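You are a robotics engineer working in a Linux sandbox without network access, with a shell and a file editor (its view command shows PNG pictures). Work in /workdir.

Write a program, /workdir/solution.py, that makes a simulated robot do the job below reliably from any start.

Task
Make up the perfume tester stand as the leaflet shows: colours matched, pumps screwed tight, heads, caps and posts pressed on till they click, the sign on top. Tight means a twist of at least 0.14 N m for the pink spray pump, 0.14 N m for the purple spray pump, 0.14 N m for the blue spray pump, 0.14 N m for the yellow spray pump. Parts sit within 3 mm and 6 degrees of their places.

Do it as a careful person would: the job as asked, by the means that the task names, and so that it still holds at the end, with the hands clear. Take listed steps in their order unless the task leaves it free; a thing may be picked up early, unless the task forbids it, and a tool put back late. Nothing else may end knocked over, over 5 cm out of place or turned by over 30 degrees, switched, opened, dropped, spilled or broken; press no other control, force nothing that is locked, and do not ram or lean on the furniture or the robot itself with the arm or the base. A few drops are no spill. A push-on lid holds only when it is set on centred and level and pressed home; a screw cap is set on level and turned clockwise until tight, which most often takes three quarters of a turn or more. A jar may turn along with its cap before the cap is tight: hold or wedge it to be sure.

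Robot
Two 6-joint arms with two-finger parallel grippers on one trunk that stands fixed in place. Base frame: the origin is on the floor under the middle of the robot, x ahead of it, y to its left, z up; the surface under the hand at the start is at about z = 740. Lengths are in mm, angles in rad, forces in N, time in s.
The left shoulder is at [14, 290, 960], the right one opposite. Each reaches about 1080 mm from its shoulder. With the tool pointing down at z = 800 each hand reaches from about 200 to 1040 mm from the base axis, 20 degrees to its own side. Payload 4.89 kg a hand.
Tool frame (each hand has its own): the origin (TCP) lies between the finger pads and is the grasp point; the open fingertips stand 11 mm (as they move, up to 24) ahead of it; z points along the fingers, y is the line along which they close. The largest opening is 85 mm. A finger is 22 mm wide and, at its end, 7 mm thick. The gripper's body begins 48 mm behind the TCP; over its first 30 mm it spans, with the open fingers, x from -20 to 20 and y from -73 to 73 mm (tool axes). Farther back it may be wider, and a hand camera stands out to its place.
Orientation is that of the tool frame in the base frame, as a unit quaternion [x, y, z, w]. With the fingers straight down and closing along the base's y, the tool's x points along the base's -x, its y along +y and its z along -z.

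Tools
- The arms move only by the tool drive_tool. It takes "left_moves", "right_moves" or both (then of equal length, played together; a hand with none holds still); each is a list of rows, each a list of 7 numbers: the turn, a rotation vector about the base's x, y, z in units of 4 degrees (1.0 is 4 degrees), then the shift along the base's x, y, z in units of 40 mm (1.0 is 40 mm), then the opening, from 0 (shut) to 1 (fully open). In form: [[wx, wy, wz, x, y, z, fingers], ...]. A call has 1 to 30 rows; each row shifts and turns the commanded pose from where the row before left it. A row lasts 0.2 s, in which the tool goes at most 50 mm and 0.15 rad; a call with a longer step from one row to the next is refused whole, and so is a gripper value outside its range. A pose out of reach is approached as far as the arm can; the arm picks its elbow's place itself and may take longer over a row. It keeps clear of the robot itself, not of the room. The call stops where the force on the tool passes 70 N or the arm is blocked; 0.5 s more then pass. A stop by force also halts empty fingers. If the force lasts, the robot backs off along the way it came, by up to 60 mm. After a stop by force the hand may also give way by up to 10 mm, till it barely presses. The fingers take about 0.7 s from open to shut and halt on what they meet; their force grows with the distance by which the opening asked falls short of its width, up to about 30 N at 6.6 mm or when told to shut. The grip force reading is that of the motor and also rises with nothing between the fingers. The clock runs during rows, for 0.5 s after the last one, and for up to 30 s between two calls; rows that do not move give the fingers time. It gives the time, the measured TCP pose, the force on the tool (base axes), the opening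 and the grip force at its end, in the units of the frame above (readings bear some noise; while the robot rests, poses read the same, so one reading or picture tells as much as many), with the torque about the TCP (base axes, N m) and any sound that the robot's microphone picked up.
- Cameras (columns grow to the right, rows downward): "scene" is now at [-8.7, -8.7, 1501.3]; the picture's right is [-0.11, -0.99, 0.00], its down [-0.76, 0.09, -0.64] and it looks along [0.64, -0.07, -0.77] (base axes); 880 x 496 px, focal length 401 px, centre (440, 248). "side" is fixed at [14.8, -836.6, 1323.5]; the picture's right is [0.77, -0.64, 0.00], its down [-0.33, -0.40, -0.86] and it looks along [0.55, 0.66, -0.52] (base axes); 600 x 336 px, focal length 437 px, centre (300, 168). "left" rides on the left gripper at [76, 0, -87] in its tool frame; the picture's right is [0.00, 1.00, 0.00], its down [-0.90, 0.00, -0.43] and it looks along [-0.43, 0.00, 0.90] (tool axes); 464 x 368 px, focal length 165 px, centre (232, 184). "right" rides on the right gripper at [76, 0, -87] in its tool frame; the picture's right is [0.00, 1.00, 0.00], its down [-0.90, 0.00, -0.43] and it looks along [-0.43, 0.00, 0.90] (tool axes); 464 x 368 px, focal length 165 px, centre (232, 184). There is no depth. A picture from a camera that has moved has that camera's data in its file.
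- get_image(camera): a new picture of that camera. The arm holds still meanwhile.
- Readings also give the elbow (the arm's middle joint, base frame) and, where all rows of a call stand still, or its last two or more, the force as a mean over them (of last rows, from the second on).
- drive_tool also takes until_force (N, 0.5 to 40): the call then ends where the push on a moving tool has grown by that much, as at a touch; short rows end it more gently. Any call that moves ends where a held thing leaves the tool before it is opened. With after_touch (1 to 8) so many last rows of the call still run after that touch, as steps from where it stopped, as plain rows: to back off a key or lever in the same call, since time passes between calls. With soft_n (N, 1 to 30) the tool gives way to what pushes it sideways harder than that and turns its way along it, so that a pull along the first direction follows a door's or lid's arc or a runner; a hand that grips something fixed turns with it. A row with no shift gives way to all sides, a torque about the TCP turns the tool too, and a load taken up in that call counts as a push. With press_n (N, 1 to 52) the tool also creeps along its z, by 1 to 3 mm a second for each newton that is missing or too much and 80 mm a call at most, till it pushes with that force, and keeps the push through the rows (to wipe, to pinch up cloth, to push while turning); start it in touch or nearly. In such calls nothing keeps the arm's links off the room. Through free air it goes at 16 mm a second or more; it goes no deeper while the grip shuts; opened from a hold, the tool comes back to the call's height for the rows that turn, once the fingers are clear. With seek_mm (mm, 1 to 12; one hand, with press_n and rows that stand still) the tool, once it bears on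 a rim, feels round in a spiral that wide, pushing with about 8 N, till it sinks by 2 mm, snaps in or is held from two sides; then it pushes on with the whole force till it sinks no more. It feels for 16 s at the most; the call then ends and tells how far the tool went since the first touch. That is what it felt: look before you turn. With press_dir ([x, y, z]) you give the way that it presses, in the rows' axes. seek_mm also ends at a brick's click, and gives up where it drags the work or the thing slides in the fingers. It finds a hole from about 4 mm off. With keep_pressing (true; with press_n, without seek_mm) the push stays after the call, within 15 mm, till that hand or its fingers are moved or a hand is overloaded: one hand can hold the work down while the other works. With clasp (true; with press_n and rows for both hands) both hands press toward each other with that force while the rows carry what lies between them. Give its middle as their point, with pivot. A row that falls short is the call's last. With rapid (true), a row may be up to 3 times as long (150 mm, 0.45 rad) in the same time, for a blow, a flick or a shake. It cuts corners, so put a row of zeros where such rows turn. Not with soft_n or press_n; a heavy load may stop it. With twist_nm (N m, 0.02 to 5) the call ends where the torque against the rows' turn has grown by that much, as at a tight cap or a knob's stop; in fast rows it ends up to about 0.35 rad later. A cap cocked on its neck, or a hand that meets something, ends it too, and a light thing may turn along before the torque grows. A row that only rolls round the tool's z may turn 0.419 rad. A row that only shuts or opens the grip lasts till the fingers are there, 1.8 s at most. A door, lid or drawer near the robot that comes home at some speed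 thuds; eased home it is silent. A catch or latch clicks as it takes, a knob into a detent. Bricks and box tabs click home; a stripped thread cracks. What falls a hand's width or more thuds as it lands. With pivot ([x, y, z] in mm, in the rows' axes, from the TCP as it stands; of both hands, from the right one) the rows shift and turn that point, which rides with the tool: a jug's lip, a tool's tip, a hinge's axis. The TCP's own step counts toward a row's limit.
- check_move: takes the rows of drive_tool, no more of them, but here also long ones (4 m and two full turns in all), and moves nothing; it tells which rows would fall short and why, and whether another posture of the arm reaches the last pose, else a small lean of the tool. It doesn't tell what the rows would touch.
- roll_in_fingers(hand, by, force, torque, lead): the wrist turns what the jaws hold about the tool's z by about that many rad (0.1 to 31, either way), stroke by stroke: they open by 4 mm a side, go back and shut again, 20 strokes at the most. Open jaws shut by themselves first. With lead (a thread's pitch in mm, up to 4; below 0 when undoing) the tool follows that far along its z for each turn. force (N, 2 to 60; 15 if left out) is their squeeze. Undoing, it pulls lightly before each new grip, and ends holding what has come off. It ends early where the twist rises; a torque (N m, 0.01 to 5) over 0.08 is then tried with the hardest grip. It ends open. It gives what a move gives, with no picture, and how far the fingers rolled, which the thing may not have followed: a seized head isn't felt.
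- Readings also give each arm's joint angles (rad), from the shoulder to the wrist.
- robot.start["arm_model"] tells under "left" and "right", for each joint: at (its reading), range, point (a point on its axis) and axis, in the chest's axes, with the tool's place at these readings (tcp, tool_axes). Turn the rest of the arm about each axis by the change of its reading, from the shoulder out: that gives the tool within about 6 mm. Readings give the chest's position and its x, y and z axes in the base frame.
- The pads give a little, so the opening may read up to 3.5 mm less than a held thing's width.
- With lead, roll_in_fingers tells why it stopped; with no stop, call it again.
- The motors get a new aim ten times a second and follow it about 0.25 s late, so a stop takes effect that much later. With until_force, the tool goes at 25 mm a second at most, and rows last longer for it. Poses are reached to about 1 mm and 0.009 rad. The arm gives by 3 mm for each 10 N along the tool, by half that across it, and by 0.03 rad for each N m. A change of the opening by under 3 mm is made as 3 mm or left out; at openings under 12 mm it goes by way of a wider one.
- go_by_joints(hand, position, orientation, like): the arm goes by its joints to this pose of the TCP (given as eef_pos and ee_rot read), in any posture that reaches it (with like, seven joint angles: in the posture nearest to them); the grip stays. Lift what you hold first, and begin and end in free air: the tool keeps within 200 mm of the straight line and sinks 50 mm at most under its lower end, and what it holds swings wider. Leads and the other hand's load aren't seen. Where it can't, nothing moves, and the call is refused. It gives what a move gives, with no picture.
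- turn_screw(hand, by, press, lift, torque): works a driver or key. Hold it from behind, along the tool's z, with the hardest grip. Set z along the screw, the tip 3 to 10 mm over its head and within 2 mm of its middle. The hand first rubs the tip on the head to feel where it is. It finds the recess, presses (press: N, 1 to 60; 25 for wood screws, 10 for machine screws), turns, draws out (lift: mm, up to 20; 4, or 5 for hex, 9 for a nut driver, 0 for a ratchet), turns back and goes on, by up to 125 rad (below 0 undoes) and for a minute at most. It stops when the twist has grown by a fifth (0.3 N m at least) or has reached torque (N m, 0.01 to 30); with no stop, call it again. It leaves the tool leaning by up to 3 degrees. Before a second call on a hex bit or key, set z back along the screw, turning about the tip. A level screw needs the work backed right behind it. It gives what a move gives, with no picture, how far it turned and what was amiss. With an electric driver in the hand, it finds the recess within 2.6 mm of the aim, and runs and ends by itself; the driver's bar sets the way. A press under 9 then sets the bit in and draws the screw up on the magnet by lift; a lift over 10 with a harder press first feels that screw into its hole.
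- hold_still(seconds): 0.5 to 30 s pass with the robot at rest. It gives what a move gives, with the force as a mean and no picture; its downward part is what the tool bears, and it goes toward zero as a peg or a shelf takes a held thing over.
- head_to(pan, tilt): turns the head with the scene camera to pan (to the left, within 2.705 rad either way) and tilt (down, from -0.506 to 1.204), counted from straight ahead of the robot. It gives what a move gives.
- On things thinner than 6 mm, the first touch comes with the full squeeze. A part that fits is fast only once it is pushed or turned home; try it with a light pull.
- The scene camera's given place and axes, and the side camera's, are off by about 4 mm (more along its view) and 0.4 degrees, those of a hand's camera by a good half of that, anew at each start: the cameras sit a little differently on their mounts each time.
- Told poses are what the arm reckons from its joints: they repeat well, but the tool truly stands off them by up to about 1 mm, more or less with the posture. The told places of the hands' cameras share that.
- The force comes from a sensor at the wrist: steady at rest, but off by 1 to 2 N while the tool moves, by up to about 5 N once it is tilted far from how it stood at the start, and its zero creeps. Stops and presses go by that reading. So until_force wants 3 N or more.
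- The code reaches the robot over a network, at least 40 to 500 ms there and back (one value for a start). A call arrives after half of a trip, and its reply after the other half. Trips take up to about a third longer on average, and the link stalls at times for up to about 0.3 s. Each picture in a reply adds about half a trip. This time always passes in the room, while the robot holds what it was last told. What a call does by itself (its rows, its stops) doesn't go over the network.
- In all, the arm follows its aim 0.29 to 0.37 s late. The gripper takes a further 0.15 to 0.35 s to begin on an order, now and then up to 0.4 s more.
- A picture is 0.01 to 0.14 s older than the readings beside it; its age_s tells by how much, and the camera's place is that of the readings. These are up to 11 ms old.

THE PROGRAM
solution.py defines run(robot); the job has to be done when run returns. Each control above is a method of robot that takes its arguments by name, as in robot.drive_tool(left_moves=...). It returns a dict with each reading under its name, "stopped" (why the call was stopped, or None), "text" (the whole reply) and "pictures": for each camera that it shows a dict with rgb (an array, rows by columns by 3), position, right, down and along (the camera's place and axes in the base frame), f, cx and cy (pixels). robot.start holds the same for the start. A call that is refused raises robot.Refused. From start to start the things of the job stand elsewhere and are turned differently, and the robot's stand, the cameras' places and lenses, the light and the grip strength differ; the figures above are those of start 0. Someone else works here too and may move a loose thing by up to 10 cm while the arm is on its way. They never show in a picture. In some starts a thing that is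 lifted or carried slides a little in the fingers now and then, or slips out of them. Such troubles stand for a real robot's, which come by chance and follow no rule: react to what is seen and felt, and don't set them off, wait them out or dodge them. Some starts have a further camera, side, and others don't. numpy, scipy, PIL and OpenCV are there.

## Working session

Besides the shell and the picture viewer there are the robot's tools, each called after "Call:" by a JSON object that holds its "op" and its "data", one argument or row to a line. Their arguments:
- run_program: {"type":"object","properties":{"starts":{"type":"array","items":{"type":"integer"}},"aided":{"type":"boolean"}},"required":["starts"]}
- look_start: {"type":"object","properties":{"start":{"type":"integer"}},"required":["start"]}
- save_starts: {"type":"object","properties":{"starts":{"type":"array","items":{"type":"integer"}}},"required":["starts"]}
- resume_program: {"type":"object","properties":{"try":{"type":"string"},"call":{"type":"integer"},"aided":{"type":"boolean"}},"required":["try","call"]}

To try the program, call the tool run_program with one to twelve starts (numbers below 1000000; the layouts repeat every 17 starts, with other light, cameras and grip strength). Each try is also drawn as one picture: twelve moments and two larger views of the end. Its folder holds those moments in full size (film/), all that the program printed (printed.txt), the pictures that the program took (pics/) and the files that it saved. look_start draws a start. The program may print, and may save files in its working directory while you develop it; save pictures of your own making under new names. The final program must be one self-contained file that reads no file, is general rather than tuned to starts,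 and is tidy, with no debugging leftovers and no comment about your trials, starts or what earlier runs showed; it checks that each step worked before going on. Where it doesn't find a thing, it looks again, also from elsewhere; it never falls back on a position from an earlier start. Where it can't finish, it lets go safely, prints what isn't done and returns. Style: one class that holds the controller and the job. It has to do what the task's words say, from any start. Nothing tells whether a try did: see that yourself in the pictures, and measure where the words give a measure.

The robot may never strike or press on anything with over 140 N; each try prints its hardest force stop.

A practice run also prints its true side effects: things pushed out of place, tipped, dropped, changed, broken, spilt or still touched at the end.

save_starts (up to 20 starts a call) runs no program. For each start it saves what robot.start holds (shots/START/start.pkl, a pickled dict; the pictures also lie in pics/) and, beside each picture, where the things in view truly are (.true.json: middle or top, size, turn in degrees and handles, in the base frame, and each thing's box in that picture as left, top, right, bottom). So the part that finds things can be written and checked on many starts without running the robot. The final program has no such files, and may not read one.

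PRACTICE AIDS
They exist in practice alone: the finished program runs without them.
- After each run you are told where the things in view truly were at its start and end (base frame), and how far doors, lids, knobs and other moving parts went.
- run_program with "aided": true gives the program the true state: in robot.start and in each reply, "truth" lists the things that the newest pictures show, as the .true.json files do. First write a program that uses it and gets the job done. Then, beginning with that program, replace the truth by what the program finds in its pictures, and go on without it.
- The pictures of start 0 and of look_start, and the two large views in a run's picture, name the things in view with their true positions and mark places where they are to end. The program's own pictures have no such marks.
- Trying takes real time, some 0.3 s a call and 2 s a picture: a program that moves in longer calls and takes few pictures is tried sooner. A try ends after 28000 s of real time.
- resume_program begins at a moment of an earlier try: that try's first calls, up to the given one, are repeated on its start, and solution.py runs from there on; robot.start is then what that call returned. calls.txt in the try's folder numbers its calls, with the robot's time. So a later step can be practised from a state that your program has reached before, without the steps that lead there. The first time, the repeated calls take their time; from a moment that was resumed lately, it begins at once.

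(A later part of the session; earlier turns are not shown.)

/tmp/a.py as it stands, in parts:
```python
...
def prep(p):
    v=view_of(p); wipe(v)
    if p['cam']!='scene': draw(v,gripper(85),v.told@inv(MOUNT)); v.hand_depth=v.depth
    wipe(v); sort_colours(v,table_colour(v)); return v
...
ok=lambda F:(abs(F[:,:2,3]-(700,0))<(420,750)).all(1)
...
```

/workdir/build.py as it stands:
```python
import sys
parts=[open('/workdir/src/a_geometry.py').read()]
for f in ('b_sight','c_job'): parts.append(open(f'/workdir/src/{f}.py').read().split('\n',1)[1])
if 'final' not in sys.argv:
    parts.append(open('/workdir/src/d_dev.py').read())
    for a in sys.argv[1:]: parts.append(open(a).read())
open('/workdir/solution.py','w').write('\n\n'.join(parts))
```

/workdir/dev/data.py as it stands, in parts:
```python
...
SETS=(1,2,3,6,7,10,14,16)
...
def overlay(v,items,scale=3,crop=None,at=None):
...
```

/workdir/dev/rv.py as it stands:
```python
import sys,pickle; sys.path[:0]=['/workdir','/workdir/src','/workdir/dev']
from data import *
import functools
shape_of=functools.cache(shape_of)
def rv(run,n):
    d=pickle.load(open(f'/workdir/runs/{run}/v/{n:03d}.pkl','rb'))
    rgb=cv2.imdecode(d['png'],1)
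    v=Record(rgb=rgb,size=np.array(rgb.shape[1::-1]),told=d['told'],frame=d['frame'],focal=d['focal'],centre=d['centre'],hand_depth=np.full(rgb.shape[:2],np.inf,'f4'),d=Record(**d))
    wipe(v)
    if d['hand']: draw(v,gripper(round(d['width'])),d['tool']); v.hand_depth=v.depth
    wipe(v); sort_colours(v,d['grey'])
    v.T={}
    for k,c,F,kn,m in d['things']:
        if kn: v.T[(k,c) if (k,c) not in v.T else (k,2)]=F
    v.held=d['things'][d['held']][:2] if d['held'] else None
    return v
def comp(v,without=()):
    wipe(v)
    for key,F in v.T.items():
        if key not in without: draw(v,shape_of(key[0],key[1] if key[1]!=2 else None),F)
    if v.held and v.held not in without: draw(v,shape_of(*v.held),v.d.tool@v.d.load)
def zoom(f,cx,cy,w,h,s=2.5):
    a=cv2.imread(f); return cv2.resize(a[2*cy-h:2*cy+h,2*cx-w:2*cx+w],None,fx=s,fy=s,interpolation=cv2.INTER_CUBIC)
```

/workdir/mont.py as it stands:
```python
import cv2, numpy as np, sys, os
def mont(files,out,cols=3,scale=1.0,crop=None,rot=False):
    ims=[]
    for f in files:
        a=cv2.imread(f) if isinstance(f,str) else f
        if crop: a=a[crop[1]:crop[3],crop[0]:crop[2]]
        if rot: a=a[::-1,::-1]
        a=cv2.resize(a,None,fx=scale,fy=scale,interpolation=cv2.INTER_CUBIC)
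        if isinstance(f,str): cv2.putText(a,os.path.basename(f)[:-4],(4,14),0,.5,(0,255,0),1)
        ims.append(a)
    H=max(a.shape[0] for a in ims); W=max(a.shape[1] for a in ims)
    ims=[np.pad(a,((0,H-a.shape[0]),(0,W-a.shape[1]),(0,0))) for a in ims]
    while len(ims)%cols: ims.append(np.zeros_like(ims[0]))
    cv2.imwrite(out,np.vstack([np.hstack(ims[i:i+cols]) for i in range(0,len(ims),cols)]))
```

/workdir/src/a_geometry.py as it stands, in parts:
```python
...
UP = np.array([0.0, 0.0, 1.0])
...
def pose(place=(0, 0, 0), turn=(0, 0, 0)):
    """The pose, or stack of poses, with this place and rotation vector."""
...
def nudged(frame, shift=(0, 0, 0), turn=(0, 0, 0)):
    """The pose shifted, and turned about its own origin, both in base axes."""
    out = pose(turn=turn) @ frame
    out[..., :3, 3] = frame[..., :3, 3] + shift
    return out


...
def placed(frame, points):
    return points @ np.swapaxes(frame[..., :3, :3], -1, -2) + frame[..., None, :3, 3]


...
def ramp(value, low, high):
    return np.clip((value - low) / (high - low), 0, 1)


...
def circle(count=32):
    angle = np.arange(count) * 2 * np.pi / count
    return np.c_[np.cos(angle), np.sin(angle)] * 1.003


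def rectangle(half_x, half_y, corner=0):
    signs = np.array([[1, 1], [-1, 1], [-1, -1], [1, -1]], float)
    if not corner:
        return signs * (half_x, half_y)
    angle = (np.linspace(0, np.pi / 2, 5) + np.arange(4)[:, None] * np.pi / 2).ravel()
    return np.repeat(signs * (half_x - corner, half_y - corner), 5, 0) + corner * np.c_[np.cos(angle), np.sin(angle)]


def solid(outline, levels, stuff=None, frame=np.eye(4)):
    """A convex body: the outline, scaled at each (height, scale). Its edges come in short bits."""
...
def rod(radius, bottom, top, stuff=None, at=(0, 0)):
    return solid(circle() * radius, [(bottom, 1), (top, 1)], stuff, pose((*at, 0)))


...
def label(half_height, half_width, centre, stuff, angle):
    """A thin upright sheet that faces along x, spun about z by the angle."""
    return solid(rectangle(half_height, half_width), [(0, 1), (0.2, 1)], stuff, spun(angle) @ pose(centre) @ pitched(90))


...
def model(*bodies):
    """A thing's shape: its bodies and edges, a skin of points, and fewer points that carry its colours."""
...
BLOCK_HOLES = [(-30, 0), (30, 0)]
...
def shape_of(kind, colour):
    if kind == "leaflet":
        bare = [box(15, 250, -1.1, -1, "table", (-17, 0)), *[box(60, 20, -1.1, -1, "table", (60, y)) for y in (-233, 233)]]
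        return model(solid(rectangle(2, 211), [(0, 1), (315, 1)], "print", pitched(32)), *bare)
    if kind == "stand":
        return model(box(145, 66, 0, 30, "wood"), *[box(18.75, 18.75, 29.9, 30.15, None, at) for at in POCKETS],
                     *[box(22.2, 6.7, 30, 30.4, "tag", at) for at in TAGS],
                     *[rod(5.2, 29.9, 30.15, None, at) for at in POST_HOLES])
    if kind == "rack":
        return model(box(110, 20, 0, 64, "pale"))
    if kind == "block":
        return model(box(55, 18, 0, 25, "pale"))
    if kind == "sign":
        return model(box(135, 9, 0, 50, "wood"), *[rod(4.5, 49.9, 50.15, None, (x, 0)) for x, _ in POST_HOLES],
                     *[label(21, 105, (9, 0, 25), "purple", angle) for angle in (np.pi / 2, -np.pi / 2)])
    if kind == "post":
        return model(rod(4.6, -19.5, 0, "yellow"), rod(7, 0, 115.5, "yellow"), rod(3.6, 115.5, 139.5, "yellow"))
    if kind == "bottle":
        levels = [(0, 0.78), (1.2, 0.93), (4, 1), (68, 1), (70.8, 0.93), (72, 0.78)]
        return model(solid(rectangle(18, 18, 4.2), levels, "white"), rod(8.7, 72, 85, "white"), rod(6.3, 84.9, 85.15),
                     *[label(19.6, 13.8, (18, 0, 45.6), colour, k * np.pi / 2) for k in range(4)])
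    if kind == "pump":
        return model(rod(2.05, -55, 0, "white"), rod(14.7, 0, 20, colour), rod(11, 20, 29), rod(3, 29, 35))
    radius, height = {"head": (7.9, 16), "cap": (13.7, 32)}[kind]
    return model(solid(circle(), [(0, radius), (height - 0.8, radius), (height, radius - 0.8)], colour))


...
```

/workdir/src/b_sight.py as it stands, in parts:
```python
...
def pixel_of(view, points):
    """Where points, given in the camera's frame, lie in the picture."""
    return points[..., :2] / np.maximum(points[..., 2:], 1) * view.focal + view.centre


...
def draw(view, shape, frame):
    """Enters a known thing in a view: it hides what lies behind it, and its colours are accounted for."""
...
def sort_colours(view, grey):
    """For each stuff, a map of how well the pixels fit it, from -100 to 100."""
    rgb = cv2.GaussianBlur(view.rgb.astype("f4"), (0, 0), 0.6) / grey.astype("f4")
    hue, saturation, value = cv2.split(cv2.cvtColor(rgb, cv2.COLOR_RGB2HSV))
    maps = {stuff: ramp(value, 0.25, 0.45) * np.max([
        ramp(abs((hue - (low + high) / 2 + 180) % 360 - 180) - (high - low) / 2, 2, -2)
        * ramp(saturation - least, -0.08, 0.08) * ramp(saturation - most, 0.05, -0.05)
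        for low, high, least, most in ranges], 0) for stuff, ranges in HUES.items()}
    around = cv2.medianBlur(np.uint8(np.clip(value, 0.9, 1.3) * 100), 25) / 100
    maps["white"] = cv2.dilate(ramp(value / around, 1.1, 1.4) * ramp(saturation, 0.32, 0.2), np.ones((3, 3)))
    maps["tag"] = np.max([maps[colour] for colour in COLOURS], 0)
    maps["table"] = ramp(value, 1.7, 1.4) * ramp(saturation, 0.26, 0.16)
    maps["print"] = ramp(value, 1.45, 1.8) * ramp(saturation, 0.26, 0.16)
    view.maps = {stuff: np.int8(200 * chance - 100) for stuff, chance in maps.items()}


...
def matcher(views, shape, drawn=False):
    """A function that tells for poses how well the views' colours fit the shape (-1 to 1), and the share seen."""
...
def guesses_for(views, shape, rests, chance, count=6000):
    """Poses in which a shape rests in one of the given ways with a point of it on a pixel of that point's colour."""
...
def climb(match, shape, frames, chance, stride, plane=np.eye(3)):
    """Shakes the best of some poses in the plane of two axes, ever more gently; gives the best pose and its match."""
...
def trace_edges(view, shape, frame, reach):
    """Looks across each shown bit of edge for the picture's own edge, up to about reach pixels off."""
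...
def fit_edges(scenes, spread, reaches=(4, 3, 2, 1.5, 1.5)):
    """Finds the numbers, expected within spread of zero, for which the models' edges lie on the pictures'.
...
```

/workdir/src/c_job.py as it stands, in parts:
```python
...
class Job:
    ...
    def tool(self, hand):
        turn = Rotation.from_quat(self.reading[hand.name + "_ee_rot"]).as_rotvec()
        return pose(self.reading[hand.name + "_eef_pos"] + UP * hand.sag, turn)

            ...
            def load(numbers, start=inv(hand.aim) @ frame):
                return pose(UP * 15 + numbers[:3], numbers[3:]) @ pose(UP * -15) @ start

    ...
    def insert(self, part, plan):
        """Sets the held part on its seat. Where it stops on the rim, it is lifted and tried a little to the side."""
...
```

View /workdir/view/a.png

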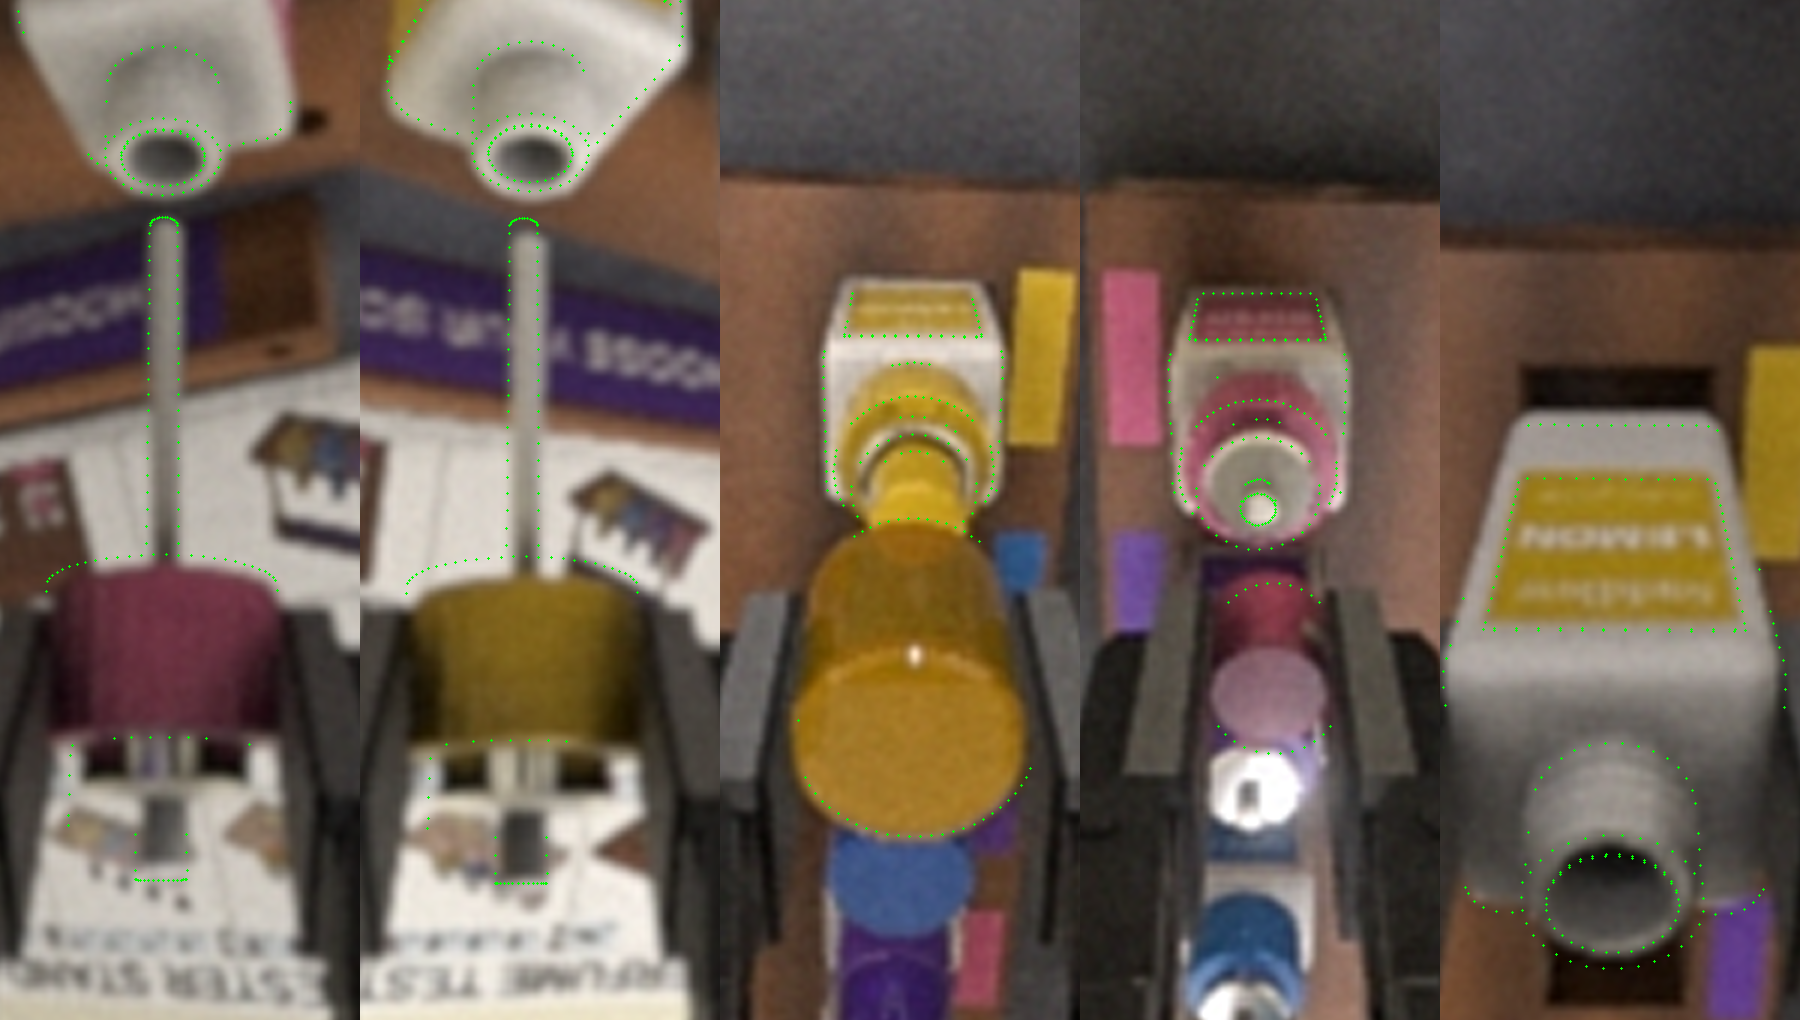

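```bash
cd /workdir; cat > dev/dims.py <<'E'
import sys; sys.path.insert(0,'/workdir/dev')
from rv import *
import glob,scipy.optimize as so
def mk(kind,q):
    if kind=='pump':
        t0,c1,f1,s1,rt,rc,rf,rs=q; return model(rod(rt,t0,0,'white'),rod(rc,0,c1,'pink'),rod(rf,c1,f1),rod(rs,f1,s1))
    if kind=='bottle':
        w,cr,h,e,n1,rn,rh,lh,lw,lz=q
        levels=[(0,1-e/w),(.3*e,1-.3*e/w),(e,1),(h-e,1),(h-.3*e,1-.3*e/w),(h,1-e/w)]
        return model(solid(rectangle(w,w,cr),levels,'white'),rod(rn,h,n1,'white'),rod(rh,n1-.1,n1+.15),*[label(lh,lw,(w,0,lz),'pink',k*np.pi/2) for k in range(4)])
    r,h,e=q; return model(solid(circle(),[(0,r),(h-e,r),(h,r-e)],'pink'))
Q=dict(pump=[-56,19,25.5,34,2.05,14.7,10.8,3],bottle=[18,4.2,72,4,85,8.7,6.3,19.6,13.8,45.6],cap=[13.9,32,.8],head=[7.9,16,.8])
def dims(kind,obs):
    q=np.array(Q[kind],float); X=np.zeros((len(obs),6))
    for it,reach in enumerate((3,2,2,1.5,1.5)):
        sh=mk(kind,q); tree=cKDTree(sh.edges[:,0]); D=[]
        for k in range(len(q)):  # move of each edge point with each dimension
            qq=q.copy(); qq[k]+=1e-4; e=mk(kind,qq).edges[:,0]
            if len(e)!=len(sh.edges): qq[k]-=2e-4; e=2*sh.edges[:,0]-mk(kind,qq).edges[:,0]
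            D.append((e-sh.edges[:,0])/1e-4)
        D=np.array(D); H=np.zeros((len(q),)*2); g=np.zeros(len(q)); sup=[]
        for i,(v,F,sp) in enumerate(obs):
            f=lambda x:inv(v.frame)@nudged(F,x[:3],x[3:])
            tr=trace_edges(v,sh,f(X[i]),reach)
            if not tr: continue
            idx=tree.query(tr.points)[1]
            r=lambda x,P:((pixel_of(v,placed(f(x),P))-tr.pixels)*tr.across).sum(1)
            r0=r(X[i],tr.points); Jx=np.transpose([(r(X[i]+s,tr.points)-r0)/1e-5 for s in 1e-5*np.eye(6)]); Jq=np.transpose([(r(X[i],tr.points+1e-4*d[idx])-r0)/1e-4 for d in D])
            S=np.diag((.5/np.maximum(sp,1e-4))**2); m=r0
            for _ in range(5):
                w=tr.weight/(1+(3*m/reach)**2)**1.5; A=Jx.T*w@Jx+S; dx=-np.linalg.solve(A,Jx.T*w@r0+S@X[i]); m=r0+Jx@dx
            X[i]+=dx; B=Jx.T*w@Jq; H+=Jq.T*w@Jq-B.T@np.linalg.solve(A,B); g+=Jq.T*w@m; sup.append(tr.weight[abs(m)<.7].sum()/tr.length.sum())
        q-=np.linalg.solve(H+np.eye(len(q)),g+(q-Q[kind]))
    print(kind,len(obs),q,'sd',.5/np.sqrt(np.diag(H)+1),'sup',np.mean(sup).round(2)); return q,X
if __name__=='__main__':
  for run,top in (('008_start0',101),('008_start1',50)):
    O={k:[] for k in Q}
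    for n in range(22,top):
        v=rv(run,n); base=v.depth
        for key,F in v.T.items():
            if key[0] in O and norm((F-v.frame)[:3,3])<215 and len(O[key[0]])<70:
                if key[0]=='head' and ('cap',key[1]) in v.T and v.T['cap',key[1]][2,3]>800: continue
                w=copy.copy(v); comp(w,[key]); w.maps=w.spent=None
                if F[2,3]>830: F=nudged(F,-UP)
                O[key[0]].append((w,F,np.array([2,2,.15,0,0,.03])))
        if v.held and v.held[0]=='pump': w=copy.copy(v); comp(w,[v.held]); O['pump'].append((w,v.d.tool@v.d.load,np.array([1,1,1,.01,.01,.0])))
    for k in O: dims(k,O[k])
E
python dev/dims.py
```

```text
pump 69 [-55.7   18.5   24.53  33.4    2.16  14.51  10.62   2.93] sd [0.22 0.04 0.06 0.09 0.03 0.02 0.02 0.03] sup 0.76
bottle 21 [18.27  4.22 71.9   3.56 85.17  8.42  5.99 19.62 13.89 46.25] sd [0.01 0.07 0.07 0.07 0.08 0.03 0.02 0.06 0.03 0.09] sup 0.87
cap 28 [13.51 32.1   0.75] sd [0.02 0.08 0.08] sup 0.86
head 32 [ 7.59 16.25  0.56] sd [0.03 0.12 0.12] sup 0.87
pump 16 [-55.65  18.75  24.48  33.88   2.18  14.62  10.61   3.  ] sd [0.25 0.06 0.07 0.09 0.04 0.03 0.04 0.05] sup 0.64
bottle 9 [18.22  4.45 71.72  3.85 84.01  8.55  6.49 19.47 13.87 46.75] sd [0.02 0.12 0.13 0.14 0.22 0.04 0.04 0.11 0.07 0.15] sup 0.86
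cap 3 [13.29 32.05  0.75] sd [0.07 0.26 0.26] sup 0.8
head 5 [ 7.9 16.   0.8] sd [0.5 0.5 0.5] sup nan
numpy/_core/fromnumeric.py:3860: RuntimeWarning: Mean of empty slice.
  return _methods._mean(a, axis=axis, dtype=dtype,
numpy/_core/_methods.py:144: RuntimeWarning: invalid value encountered in scalar divide
  ret = ret.dtype.type(ret / rcount)
```

```bash
cd /workdir; python - <<'E'
p='src/a_geometry.py'; s=open(p).read()
s=s.replace('model(rod(2.05, -55, 0, "white"), rod(14.7, 0, 20, colour), rod(11, 20, 29), rod(3, 29, 35))','model(rod(2.15, -55.7, 0, "white"), rod(14.55, 0, 18.6, colour), rod(10.6, 18.6, 24.5), rod(3, 24.5, 33.6))')
s=s.replace('solid(rectangle(18, 18, 4.2), levels, "white"), rod(8.7, 72, 85, "white"), rod(6.3, 84.9, 85.15)','solid(rectangle(18.2, 18.2, 4.3), levels, "white"), rod(8.45, 72, 85, "white"), rod(6.1, 84.9, 85.15)')
s=s.replace('label(19.6, 13.8, (18, 0, 45.6)','label(19.6, 13.9, (18.2, 0, 46.4)').replace('(0, 0.78), (1.2, 0.93), (4, 1), (68, 1), (70.8, 0.93), (72, 0.78)','(0, 0.8), (1.1, 0.94), (3.6, 1), (68.4, 1), (70.9, 0.94), (72, 0.8)')
s=s.replace('{"head": (7.9, 16), "cap": (13.7, 32)}','{"head": (7.65, 16.1), "cap": (13.5, 32)}').replace('height - 0.8, radius), (height, radius - 0.8)','height - 0.7, radius), (height, radius - 0.7)')
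open(p,'w').write(s)
E
cat > /tmp/x.py <<'E'
def run(robot):
    p0=np.array(robot.start['right_eef_pos']); c=np.zeros(3); out=[]
    def go(d,n=1,rest=1,**k):
        nonlocal c
        d=np.array(d,float); c=c+d
        r=robot.drive_tool(right_moves=[[0,0,0,*(d/40/n).tolist(),1]]*n+[[0,0,0,0,0,0,1]]*rest,**k)
        out.append(str(np.array(r['right_eef_pos'])-p0-c))
    def line(t): print(t,' '.join(out).replace('  ',' ')); out.clear()
    for _ in range(3): go((0,0,0))
    line('zero')
    for ax in range(3):
        for s in (1,1,1,1,1,1,-1,-1,-1,-1,-1,-1): go(np.eye(3)[ax]*.25*s)
        line(f'ax{ax}')
    for _ in range(6): go((0,0,-3))
    line('down3')
    for _ in range(6): go((0,0,-3),3)
    line('down3x3')
    for _ in range(6): go((0,0,-3),3,0,until_force=5)
    line('down3x3 uf')
    for s in (1,-1,1,-1,1,1): go((0,2*s,0),1,6)
    line('y2 rest6')
    for s in (1,-1,1,-1,1,1): go((0,2*s,0),10,0)
    line('y2 slow')
E
python build.py /tmp/x.py
```

```text
(no output)
```

Call:
{"op": "run_program", "data": {
  "starts": [0],
  "aided": true
}}

```text
start 0: the program ran to its end; ended at 112 s after 69 calls; force stops 0; side effects: none; picture: runs/009_start0/film.png
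truly, at the start (base frame, mm): tester stand middle [540.0, -130.0, 755.0], turned 104.0 degrees; pink perfume bottle middle [534.0, 92.0, 782.0], turned -8.0 degrees; purple perfume bottle middle [797.0, 362.0, 782.0], turned -41.0 degrees; blue perfume bottle middle [543.0, 329.0, 782.0], turned -146.0 degrees; yellow perfume bottle middle [508.0, 169.0, 782.0], turned 57.0 degrees; scent sign middle [688.0, 145.0, 765.0], turned -179.0 degrees; pink spray pump middle [477.0, -445.0, 755.0], turned 67.0 degrees; pink spray head middle [463.0, -344.0, 748.0], turned 118.0 degrees; pink dust cap middle [786.0, -382.0, 756.0], turned -77.0 degrees; purple spray pump middle [616.0, -464.0, 755.0], turned 93.0 degrees; purple spray head middle [539.0, -323.0, 748.0], turned 175.0 degrees; purple dust cap middle [611.0, -341.0, 756.0], turned 123.0 degrees; blue spray pump middle [833.0, -88.0, 755.0], turned 109.0 degrees; blue dust cap middle [659.0, -605.0, 756.0], turned 32.0 degrees; yellow spray pump middle [726.0, -185.0, 755.0], turned 59.0 degrees; yellow spray head middle [530.0, -578.0, 748.0], turned -155.0 degrees
truly, at the end (base frame, mm): tester stand middle [540.0, -130.0, 755.0], turned 104.0 degrees; pink perfume bottle middle [534.0, 92.0, 782.0], turned -8.0 degrees; purple perfume bottle middle [797.0, 362.0, 782.0], turned -41.0 degrees; blue perfume bottle middle [543.0, 329.0, 782.0], turned -146.0 degrees; yellow perfume bottle middle [508.0, 169.0, 782.0], turned 57.0 degrees; scent sign middle [688.0, 145.0, 765.0], turned -179.0 degrees; pink spray pump middle [477.0, -445.0, 755.0], turned 67.0 degrees; pink spray head middle [463.0, -344.0, 748.0], turned 118.0 degrees; pink dust cap middle [786.0, -382.0, 756.0], turned -77.0 degrees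; purple spray pump middle [616.0, -464.0, 755.0], turned 93.0 degrees; purple spray head middle [539.0, -323.0, 748.0], turned 175.0 degrees; purple dust cap middle [611.0, -341.0, 756.0], turned 123.0 degrees; blue spray pump middle [833.0, -88.0, 755.0], turned 109.0 degrees; blue dust cap middle [659.0, -605.0, 756.0], turned 32.0 degrees; yellow spray pump middle [726.0, -185.0, 755.0], turned 59.0 degrees; yellow spray head middle [530.0, -578.0, 748.0], turned -155.0 degrees
zero [-0.2 -0.1 0. ] [-0.2 -0.1 0. ] [-0.2 -0.1 0.1]
ax0 [-0.45 -0.1  0. ] [-0.7 -0.1 0. ] [-0.95 -0.1  0. ] [ 0. -0.3 0.3] [-0.25 -0.3  0.3 ] [-0.5 -0.3 0.3] [-0.25 -0.3  0.3 ] [ 0. -0.3 0.3] [ 0.25 -0.3  0.3 ] [ 0.5 -0.3 0.3] [-0.35 0.  0.3 ] [-0.1 0.  0.3]
ax1 [-0.1 -0.25 0.3 ] [-0.1 -0.5 0.3] [-0.1 -0.75 0.3 ] [ 0.1 -0.3 0.3] [ 0.1 -0.55 0.3 ] [ 0.1 -0.8 0.3] [ 0.1 -0.55 0.3 ] [ 0.1 -0.3 0.3] [ 0.1 -0.05 0.3 ] [0.1 0.2 0.3] [ 0.  -0.25 0.3 ] [0. 0.1 0.3]
ax2 [0.  0.1 0.05] [ 0.  0. -0.2] [ 0.  0.  -0.45] [ 0. -0.1 0.4] [0.  0.  0.15] [ 0. -0.1 -0.1] [ 0.  -0.1  0.15] [0. 0. 0.4] [ 0.  -0.1  0.65] [ 0. -0.1 -0.1] [ 0.  -0.1  0.15] [ 0. -0.1 0.4]
down3 [-0.3 0.  0.2] [ 0.1 -0.3 0.2] [-0.1 -0.2 0.3] [-0.1 0.  0. ] [-0.3 0.2 0.2] [0. 0. 0.4]
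down3x3 [ 0. -0.1 0.3] [ 0.1 -0.2 0.1] [-0.3 0.1 0. ] [ 0.1 0.1 -0.3] [ 0.1 -0.1 -0.2] [ 0.  0.1 -0.1]
down3x3 uf [ 0.2 -0.2 0.2] [0. 0. 0.5] [0.1 0.1 0.7] [-0.1 -0.1 0.6] [0. 0.4 0.6] [0.2 0.2 0.3]
y2 rest6 [ 0.1 -1.  0.4] [0.2 0. 0.4] [ 0.2 -0.8 0.5] [0.3 0.2 0.6] [ 0.2 -0.9 0.6] [0. 0. 0.5]
y2 slow [ 0.3 -0.3 0.5] [-0.2 -0.2 0.5] [ 0.2 -0.1 0.4] [-0.2 -0.1 0.5] [-0.1 0.  0.8] [0.4 0. 0.6]
```

```bash
cd /workdir; python - <<'E'
p='src/b_sight.py'; s=open(p).read()
s=s.replace('''    maps["print"] = ramp(value, 1.45, 1.8) * ramp(saturation, 0.26, 0.16)
''','''    paper = ramp(value, 1.45, 1.8) * ramp(saturation, 0.26, 0.16)
    ink = ramp(cv2.morphologyEx(value, cv2.MORPH_BLACKHAT, np.ones((7, 7))) / (value + 0.1), 0.15, 0.3)
    paper = cv2.morphologyEx(paper, cv2.MORPH_CLOSE, np.ones((15, 15)))
    maps["print"] = paper * ramp(cv2.blur(ink * paper, (25, 25)), 0.01, 0.06)
''')
open(p,'w').write(s)
E
cat > /tmp/b.py <<'E'
import sys; sys.path.insert(0,'/workdir/dev')
from rv import *
exec(open('/tmp/a.py').read().split('for s in SETS')[0].split('from data import *')[1])
VS=[prep(load(s)[0]) for s in SETS]+[rv('008_start0',0),rv('008_start1',0)]
sh=shape_of('leaflet',None)
for v in VS:
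    R=[]
    for k in range(3):
        G=guesses_for([v],sh,flat,rng); G=G[ok(G)&(G[:,0,0]>.8)][:1500]; F,m=climb(matcher([v],sh),sh,G,rng,40); R.append(np.r_[F[:2,3],np.degrees(np.arcsin(F[1,0])),m])
    print(*R)
    a=overlay(v,[(sh,F)],1); a[...,2]=np.where(v.maps['print']>0,255,a[...,2]//2); ims.append(a[0:260,200:700])
mont(ims,'/workdir/view/a.png',4)
ims=[]
for run,ns in (('008_start0',(2,3,4,26,89,90,91,93,94,95)),('008_start1',(2,3,4,21))):
  for n in ns:
    v=rv(run,n); F=rv(run,88 if run[-1]=='0' else 30).T['block',None]@pose((0,0,80)); at=pixel_of(v,placed(inv(v.frame),F[None,:3,3]))[0] if not v.held else (232,190)
    ims.append(overlay(v,[],2,260,at))
    v.rgb=np.dstack([v.maps['yellow']+100,v.maps['pale']+100,v.maps['wood']+100]).astype('u1'); ims.append(overlay(v,[],2,260,at))
mont(ims[::2][:7]+ims[1::2][:7]+ims[::2][7:]+ims[1::2][7:],'/workdir/view/b.png',7)
E
python /tmp/b.py
```

```text
[866.17  57.93   8.43   0.42] [866.29  57.49   8.51   0.42] [866.32  57.53   8.47   0.42]
[948.58 -11.42  -0.74   0.42] [948.45 -11.83  -0.62   0.42] [949.15 -11.75  -0.8    0.42]
[996.11 -35.85 -31.98   0.35] [988.62 -34.84 -33.22   0.35] [994.11 -35.39 -32.07   0.35]
[ 938.09 -129.88   -6.06    0.38] [ 943.52 -131.87   -3.92    0.38] [ 938.42 -127.01   -6.09    0.38]
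[846.53 -40.34   3.36   0.47] [846.51 -40.52   3.41   0.47] [847.02 -40.59   3.17   0.47]
[ 853.89 -115.7    -2.76    0.42] [ 856.9  -116.54   -2.79    0.42] [ 853.48 -116.75   -2.73    0.42]
[930.77 -79.27  -2.91   0.35] [932.32 -77.    -4.69   0.35] [932.03 -85.89  -0.3    0.35]
[984.87 -78.8   -1.49   0.44] [985.34 -78.67  -1.45   0.44] [985.29 -78.43  -1.49   0.44]
[ 890.1  -149.95   -0.33    0.48] [ 891.17 -148.92   -0.89    0.48] [ 893.02 -147.7     0.89    0.48]
[866.18  57.38   8.52   0.42] [866.33  57.47   8.53   0.42] [866.31  57.67   8.47   0.42]Traceback (most recent call last):
  File "/tmp/b.py", line 17, in <module>
    ims.append(overlay(v,[],2,260,at))
               ~~~~~~~^^^^^^^^^^^^^^^
  File "/workdir/dev/data.py", line 32, in overlay
    U=np.vstack(U); c=(U.min(0)+U.max(0))/2*scale if len(U) else np.array([0,0])
    return _nx.concatenate(arrs, 0, dtype=dtype, casting=casting)
           ~~~~~~~~~~~~~~~^^^^^^^^^^^^^^^^^^^^^^^^^^^^^^^^^^^^^^^
ValueError: need at least one array to concatenate
```

View /workdir/view/a.png

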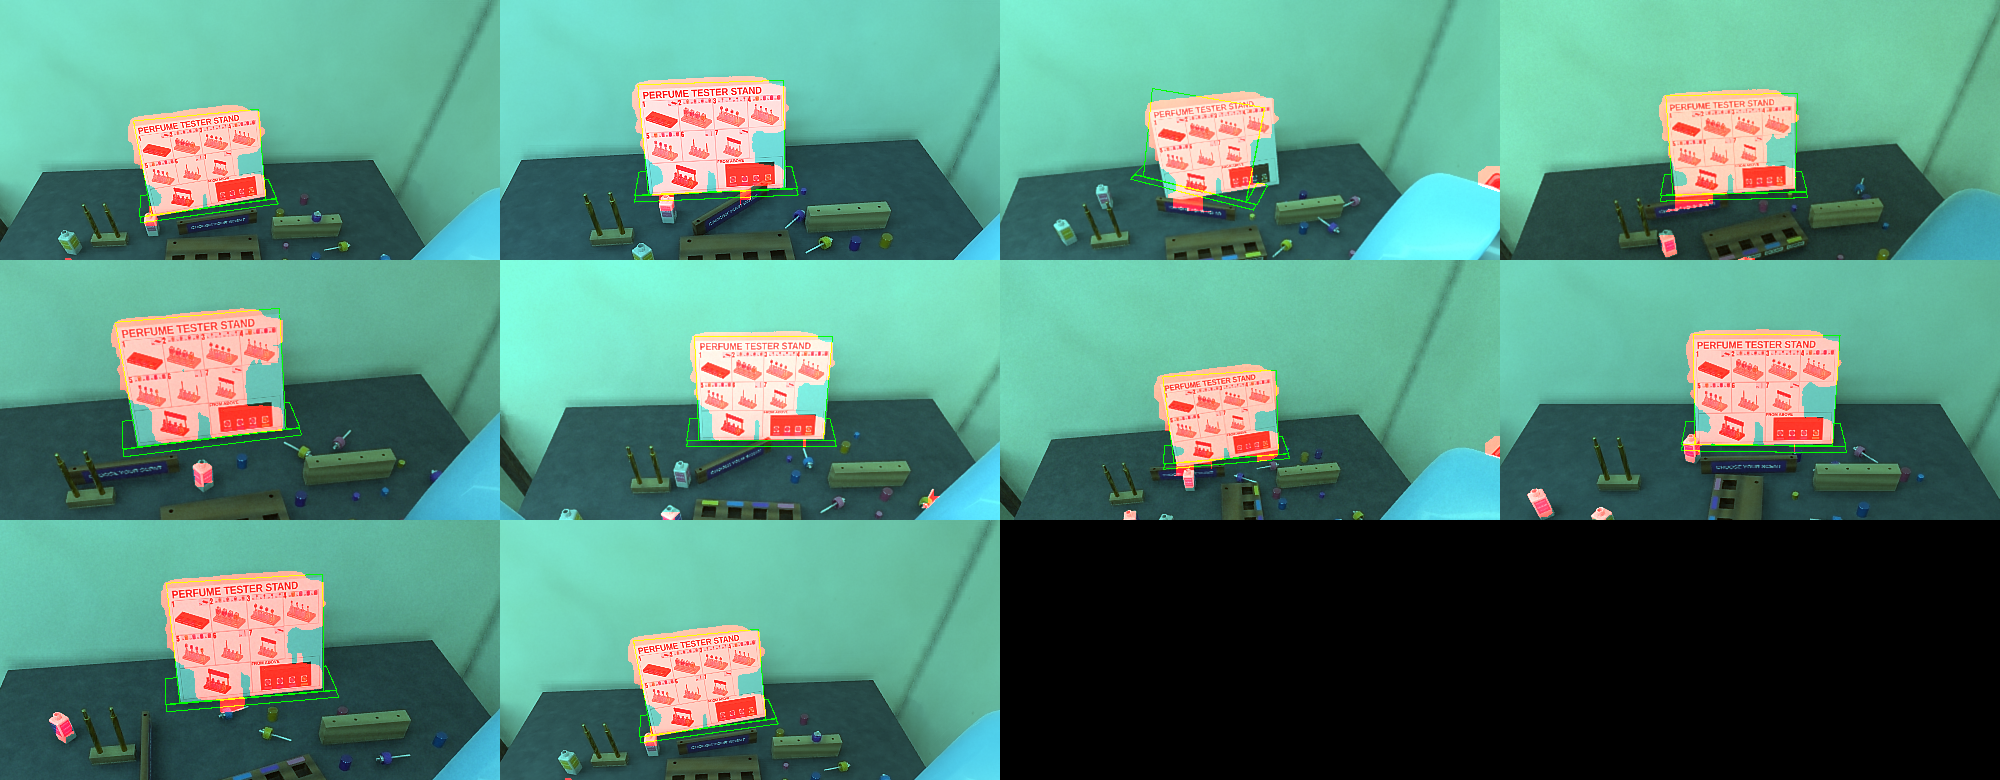

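View /workdir/view/b.png

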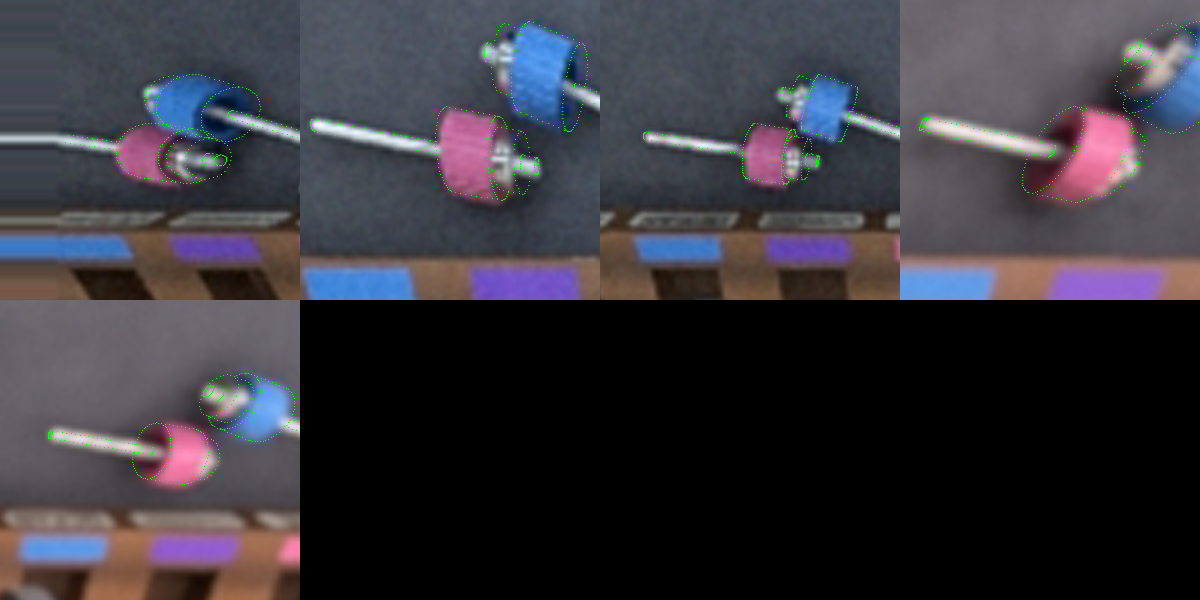

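```bash
cd /workdir; sed -i 's/ramp(cv2.blur(ink \* paper, (25, 25)), 0.01, 0.06)/ramp(cv2.blur(ink * paper, (61, 61)), 0.005, 0.02)/' src/b_sight.py
sed -i 's/U=np.vstack(U); c=/U=np.vstack(U+[np.empty((0,2))]); c=/' dev/data.py; python /tmp/b.py
```

```text
[865.13  48.38   8.99   0.47] [864.62  48.13   9.07   0.48] [866.09  57.22   8.5    0.48]
[939.74 -19.77   0.96   0.51] [939.54 -19.78   1.19   0.51] [945.04 -13.65  -1.77   0.51]
[ 948.85 -142.56   -6.21    0.42] [ 945.26 -144.02   -3.98    0.42] [ 949.3  -143.69   -5.74    0.42]
[ 938.59 -128.19   -6.9     0.47] [ 937.08 -128.31   -6.49    0.47] [ 937.02 -128.9    -6.42    0.47]
[846.64 -36.64   2.02   0.6 ] [844.81 -39.35   2.71   0.6 ] [844.85 -37.06   2.56   0.6 ]
[ 848.95 -117.67   -4.66    0.52] [ 848.65 -117.7    -4.33    0.52] [ 848.57 -117.35   -4.67    0.52]
[933.16 -76.27  -5.04   0.4 ] [934.38 -78.99  -5.05   0.4 ] [932.98 -75.85  -5.31   0.4 ]
[982.65 -80.12  -2.06   0.53] [981.18 -79.06  -2.52   0.53] [978.99 -78.01  -2.73   0.53]
[ 890.05 -148.88   -0.89    0.59] [ 890.93 -148.47   -1.14    0.59] [ 890.69 -148.82   -0.95    0.59]
[864.62  48.39   9.07   0.48] [864.91  48.19   9.04   0.48] [864.64  48.32   8.89   0.48]
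```

View /workdir/view/b.png

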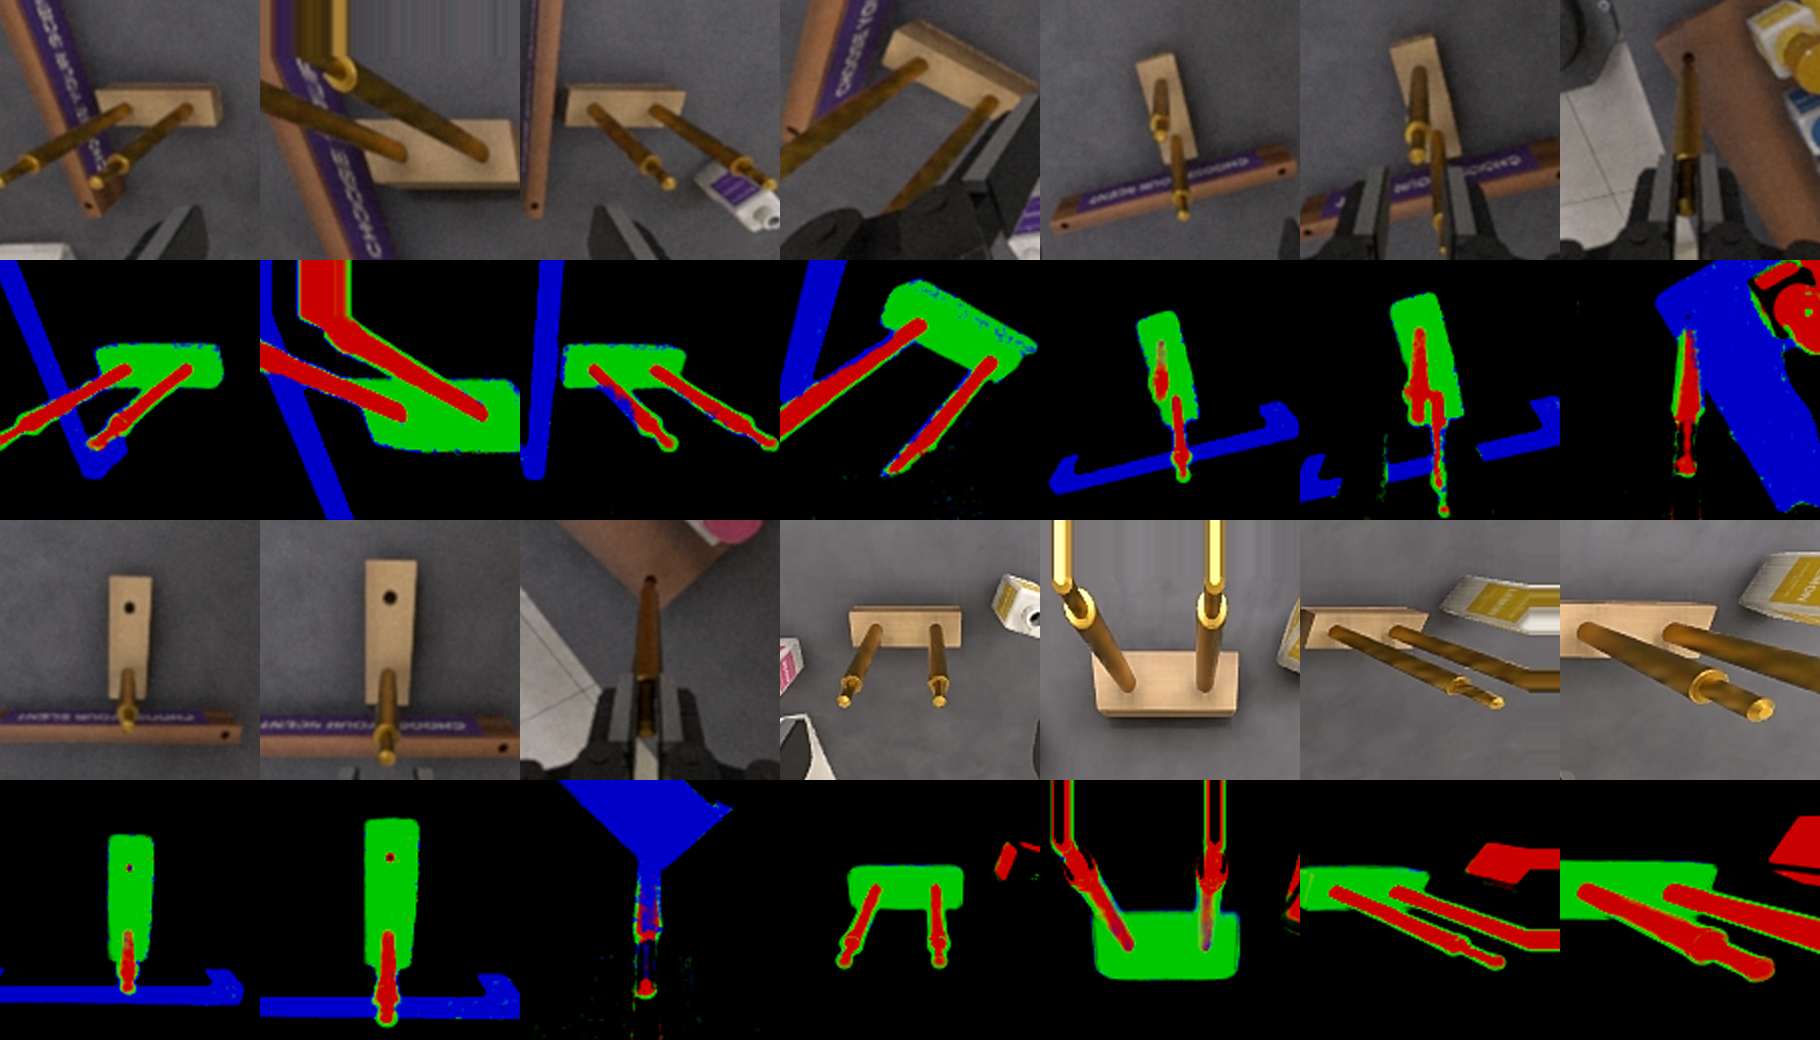

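```bash
cd /workdir; cat > /tmp/b.py <<'E'
import sys; sys.path.insert(0,'/workdir/dev')
from rv import *
import dims
exec(open('/tmp/a.py').read().split('for s in SETS')[0].split('from data import *')[1])
old=dims.mk
dims.mk=lambda k,q: model(rod(4.6,-19.5,0,'yellow'),rod(q[0],0,q[1],'yellow'),rod(q[2],q[1],q[3],'yellow'))
dims.Q['post']=[6.8,115.5,3.6,139.5]
sh=shape_of('post',None)
for run,ns,last in (('008_start0',(1,2,3,4,5,22,23,26,27,30,31,89,90),88),('008_start1',(1,2,3,4,5,21,22,25,26,29,30,33,34),30)):
    V=[rv(run,n) for n in ns]; L=rv(run,last); B=L.T['block',None]
    tw=inv(V[-1].told)@V[-1].frame
    for v in V: v.frame=v.told@tw; v.T={k:F for k,F in v.T.items() if k[0] not in('post','leaflet')}; comp(v,[('block',None)])
    x,s=fit_edges(lambda x:[(v,shape_of('block',None),inv(v.frame)@nudged(B,x[:3],x[3:])) for v in V],np.array([3,3,.3,0,0,.05])); B=nudged(B,x[:3],x[3:]); print('block',B[:3,3],x,s)
    for v in V: draw(v,shape_of('block',None),B)
    obs=[];items=[]
    for h in BLOCK_HOLES:
        F=B@pose((*h,25.5)); x,s=fit_edges(lambda x:[(v,sh,inv(v.frame)@nudged(F,x[:3],x[3:])) for v in V],np.array([2,2,2,.05,.05,0]),(6,5,4,3,2,1.5)); G=nudged(F,x[:3],x[3:]); print(F[:3,3],x[:3],np.degrees(x[3:]),s,matcher(V,sh)(np.array([F,G]))[0]); obs+=[(v,G,np.array([.3,.3,.1,0,0,0])) for v in V]; items.append((sh,G))
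    dims.dims('post',obs)
    for v in V[1:4]: ims.append(overlay(v,items,4,480))
mont(ims,'/workdir/view/a.png',3)
E
python /tmp/b.py
```

```text
block [709.03 229.65 740.56] [-0.57 -1.94  0.56  0.   -0.   -0.02] 0.7956455375307332
[708.96 259.65 766.06] [ 0.16 -1.38 -0.94] [-0.58  0.24  0.  ] 0.642527798728835 [0.49 0.49]
[709.09 199.65 766.06] [-0.26 -0.31 -1.09] [-0.31  0.26 -0.  ] 0.6278153372487577 [0.49 0.47]
post 26 [  6.53 115.16   3.63 138.39] sd [0.02 0.11 0.05 0.15] sup 0.74
block [710.28 380.2  741.4 ] [ 0.1  -5.07  1.4  -0.    0.    0.04] 0.8404731234571027
[710.31 350.2  766.9 ] [ 0.29  0.45 -1.39] [ 0.28 -0.1  -0.  ] 0.8198670009025351 [0.54 0.58]
[710.24 410.2  766.9 ] [ 0.03  0.59 -1.38] [ 0.42 -0.04  0.  ] 0.8299946259582832 [0.47 0.48]
post 26 [  6.76 115.34   3.82 138.18] sd [0.02 0.08 0.04 0.15] sup 0.93
```

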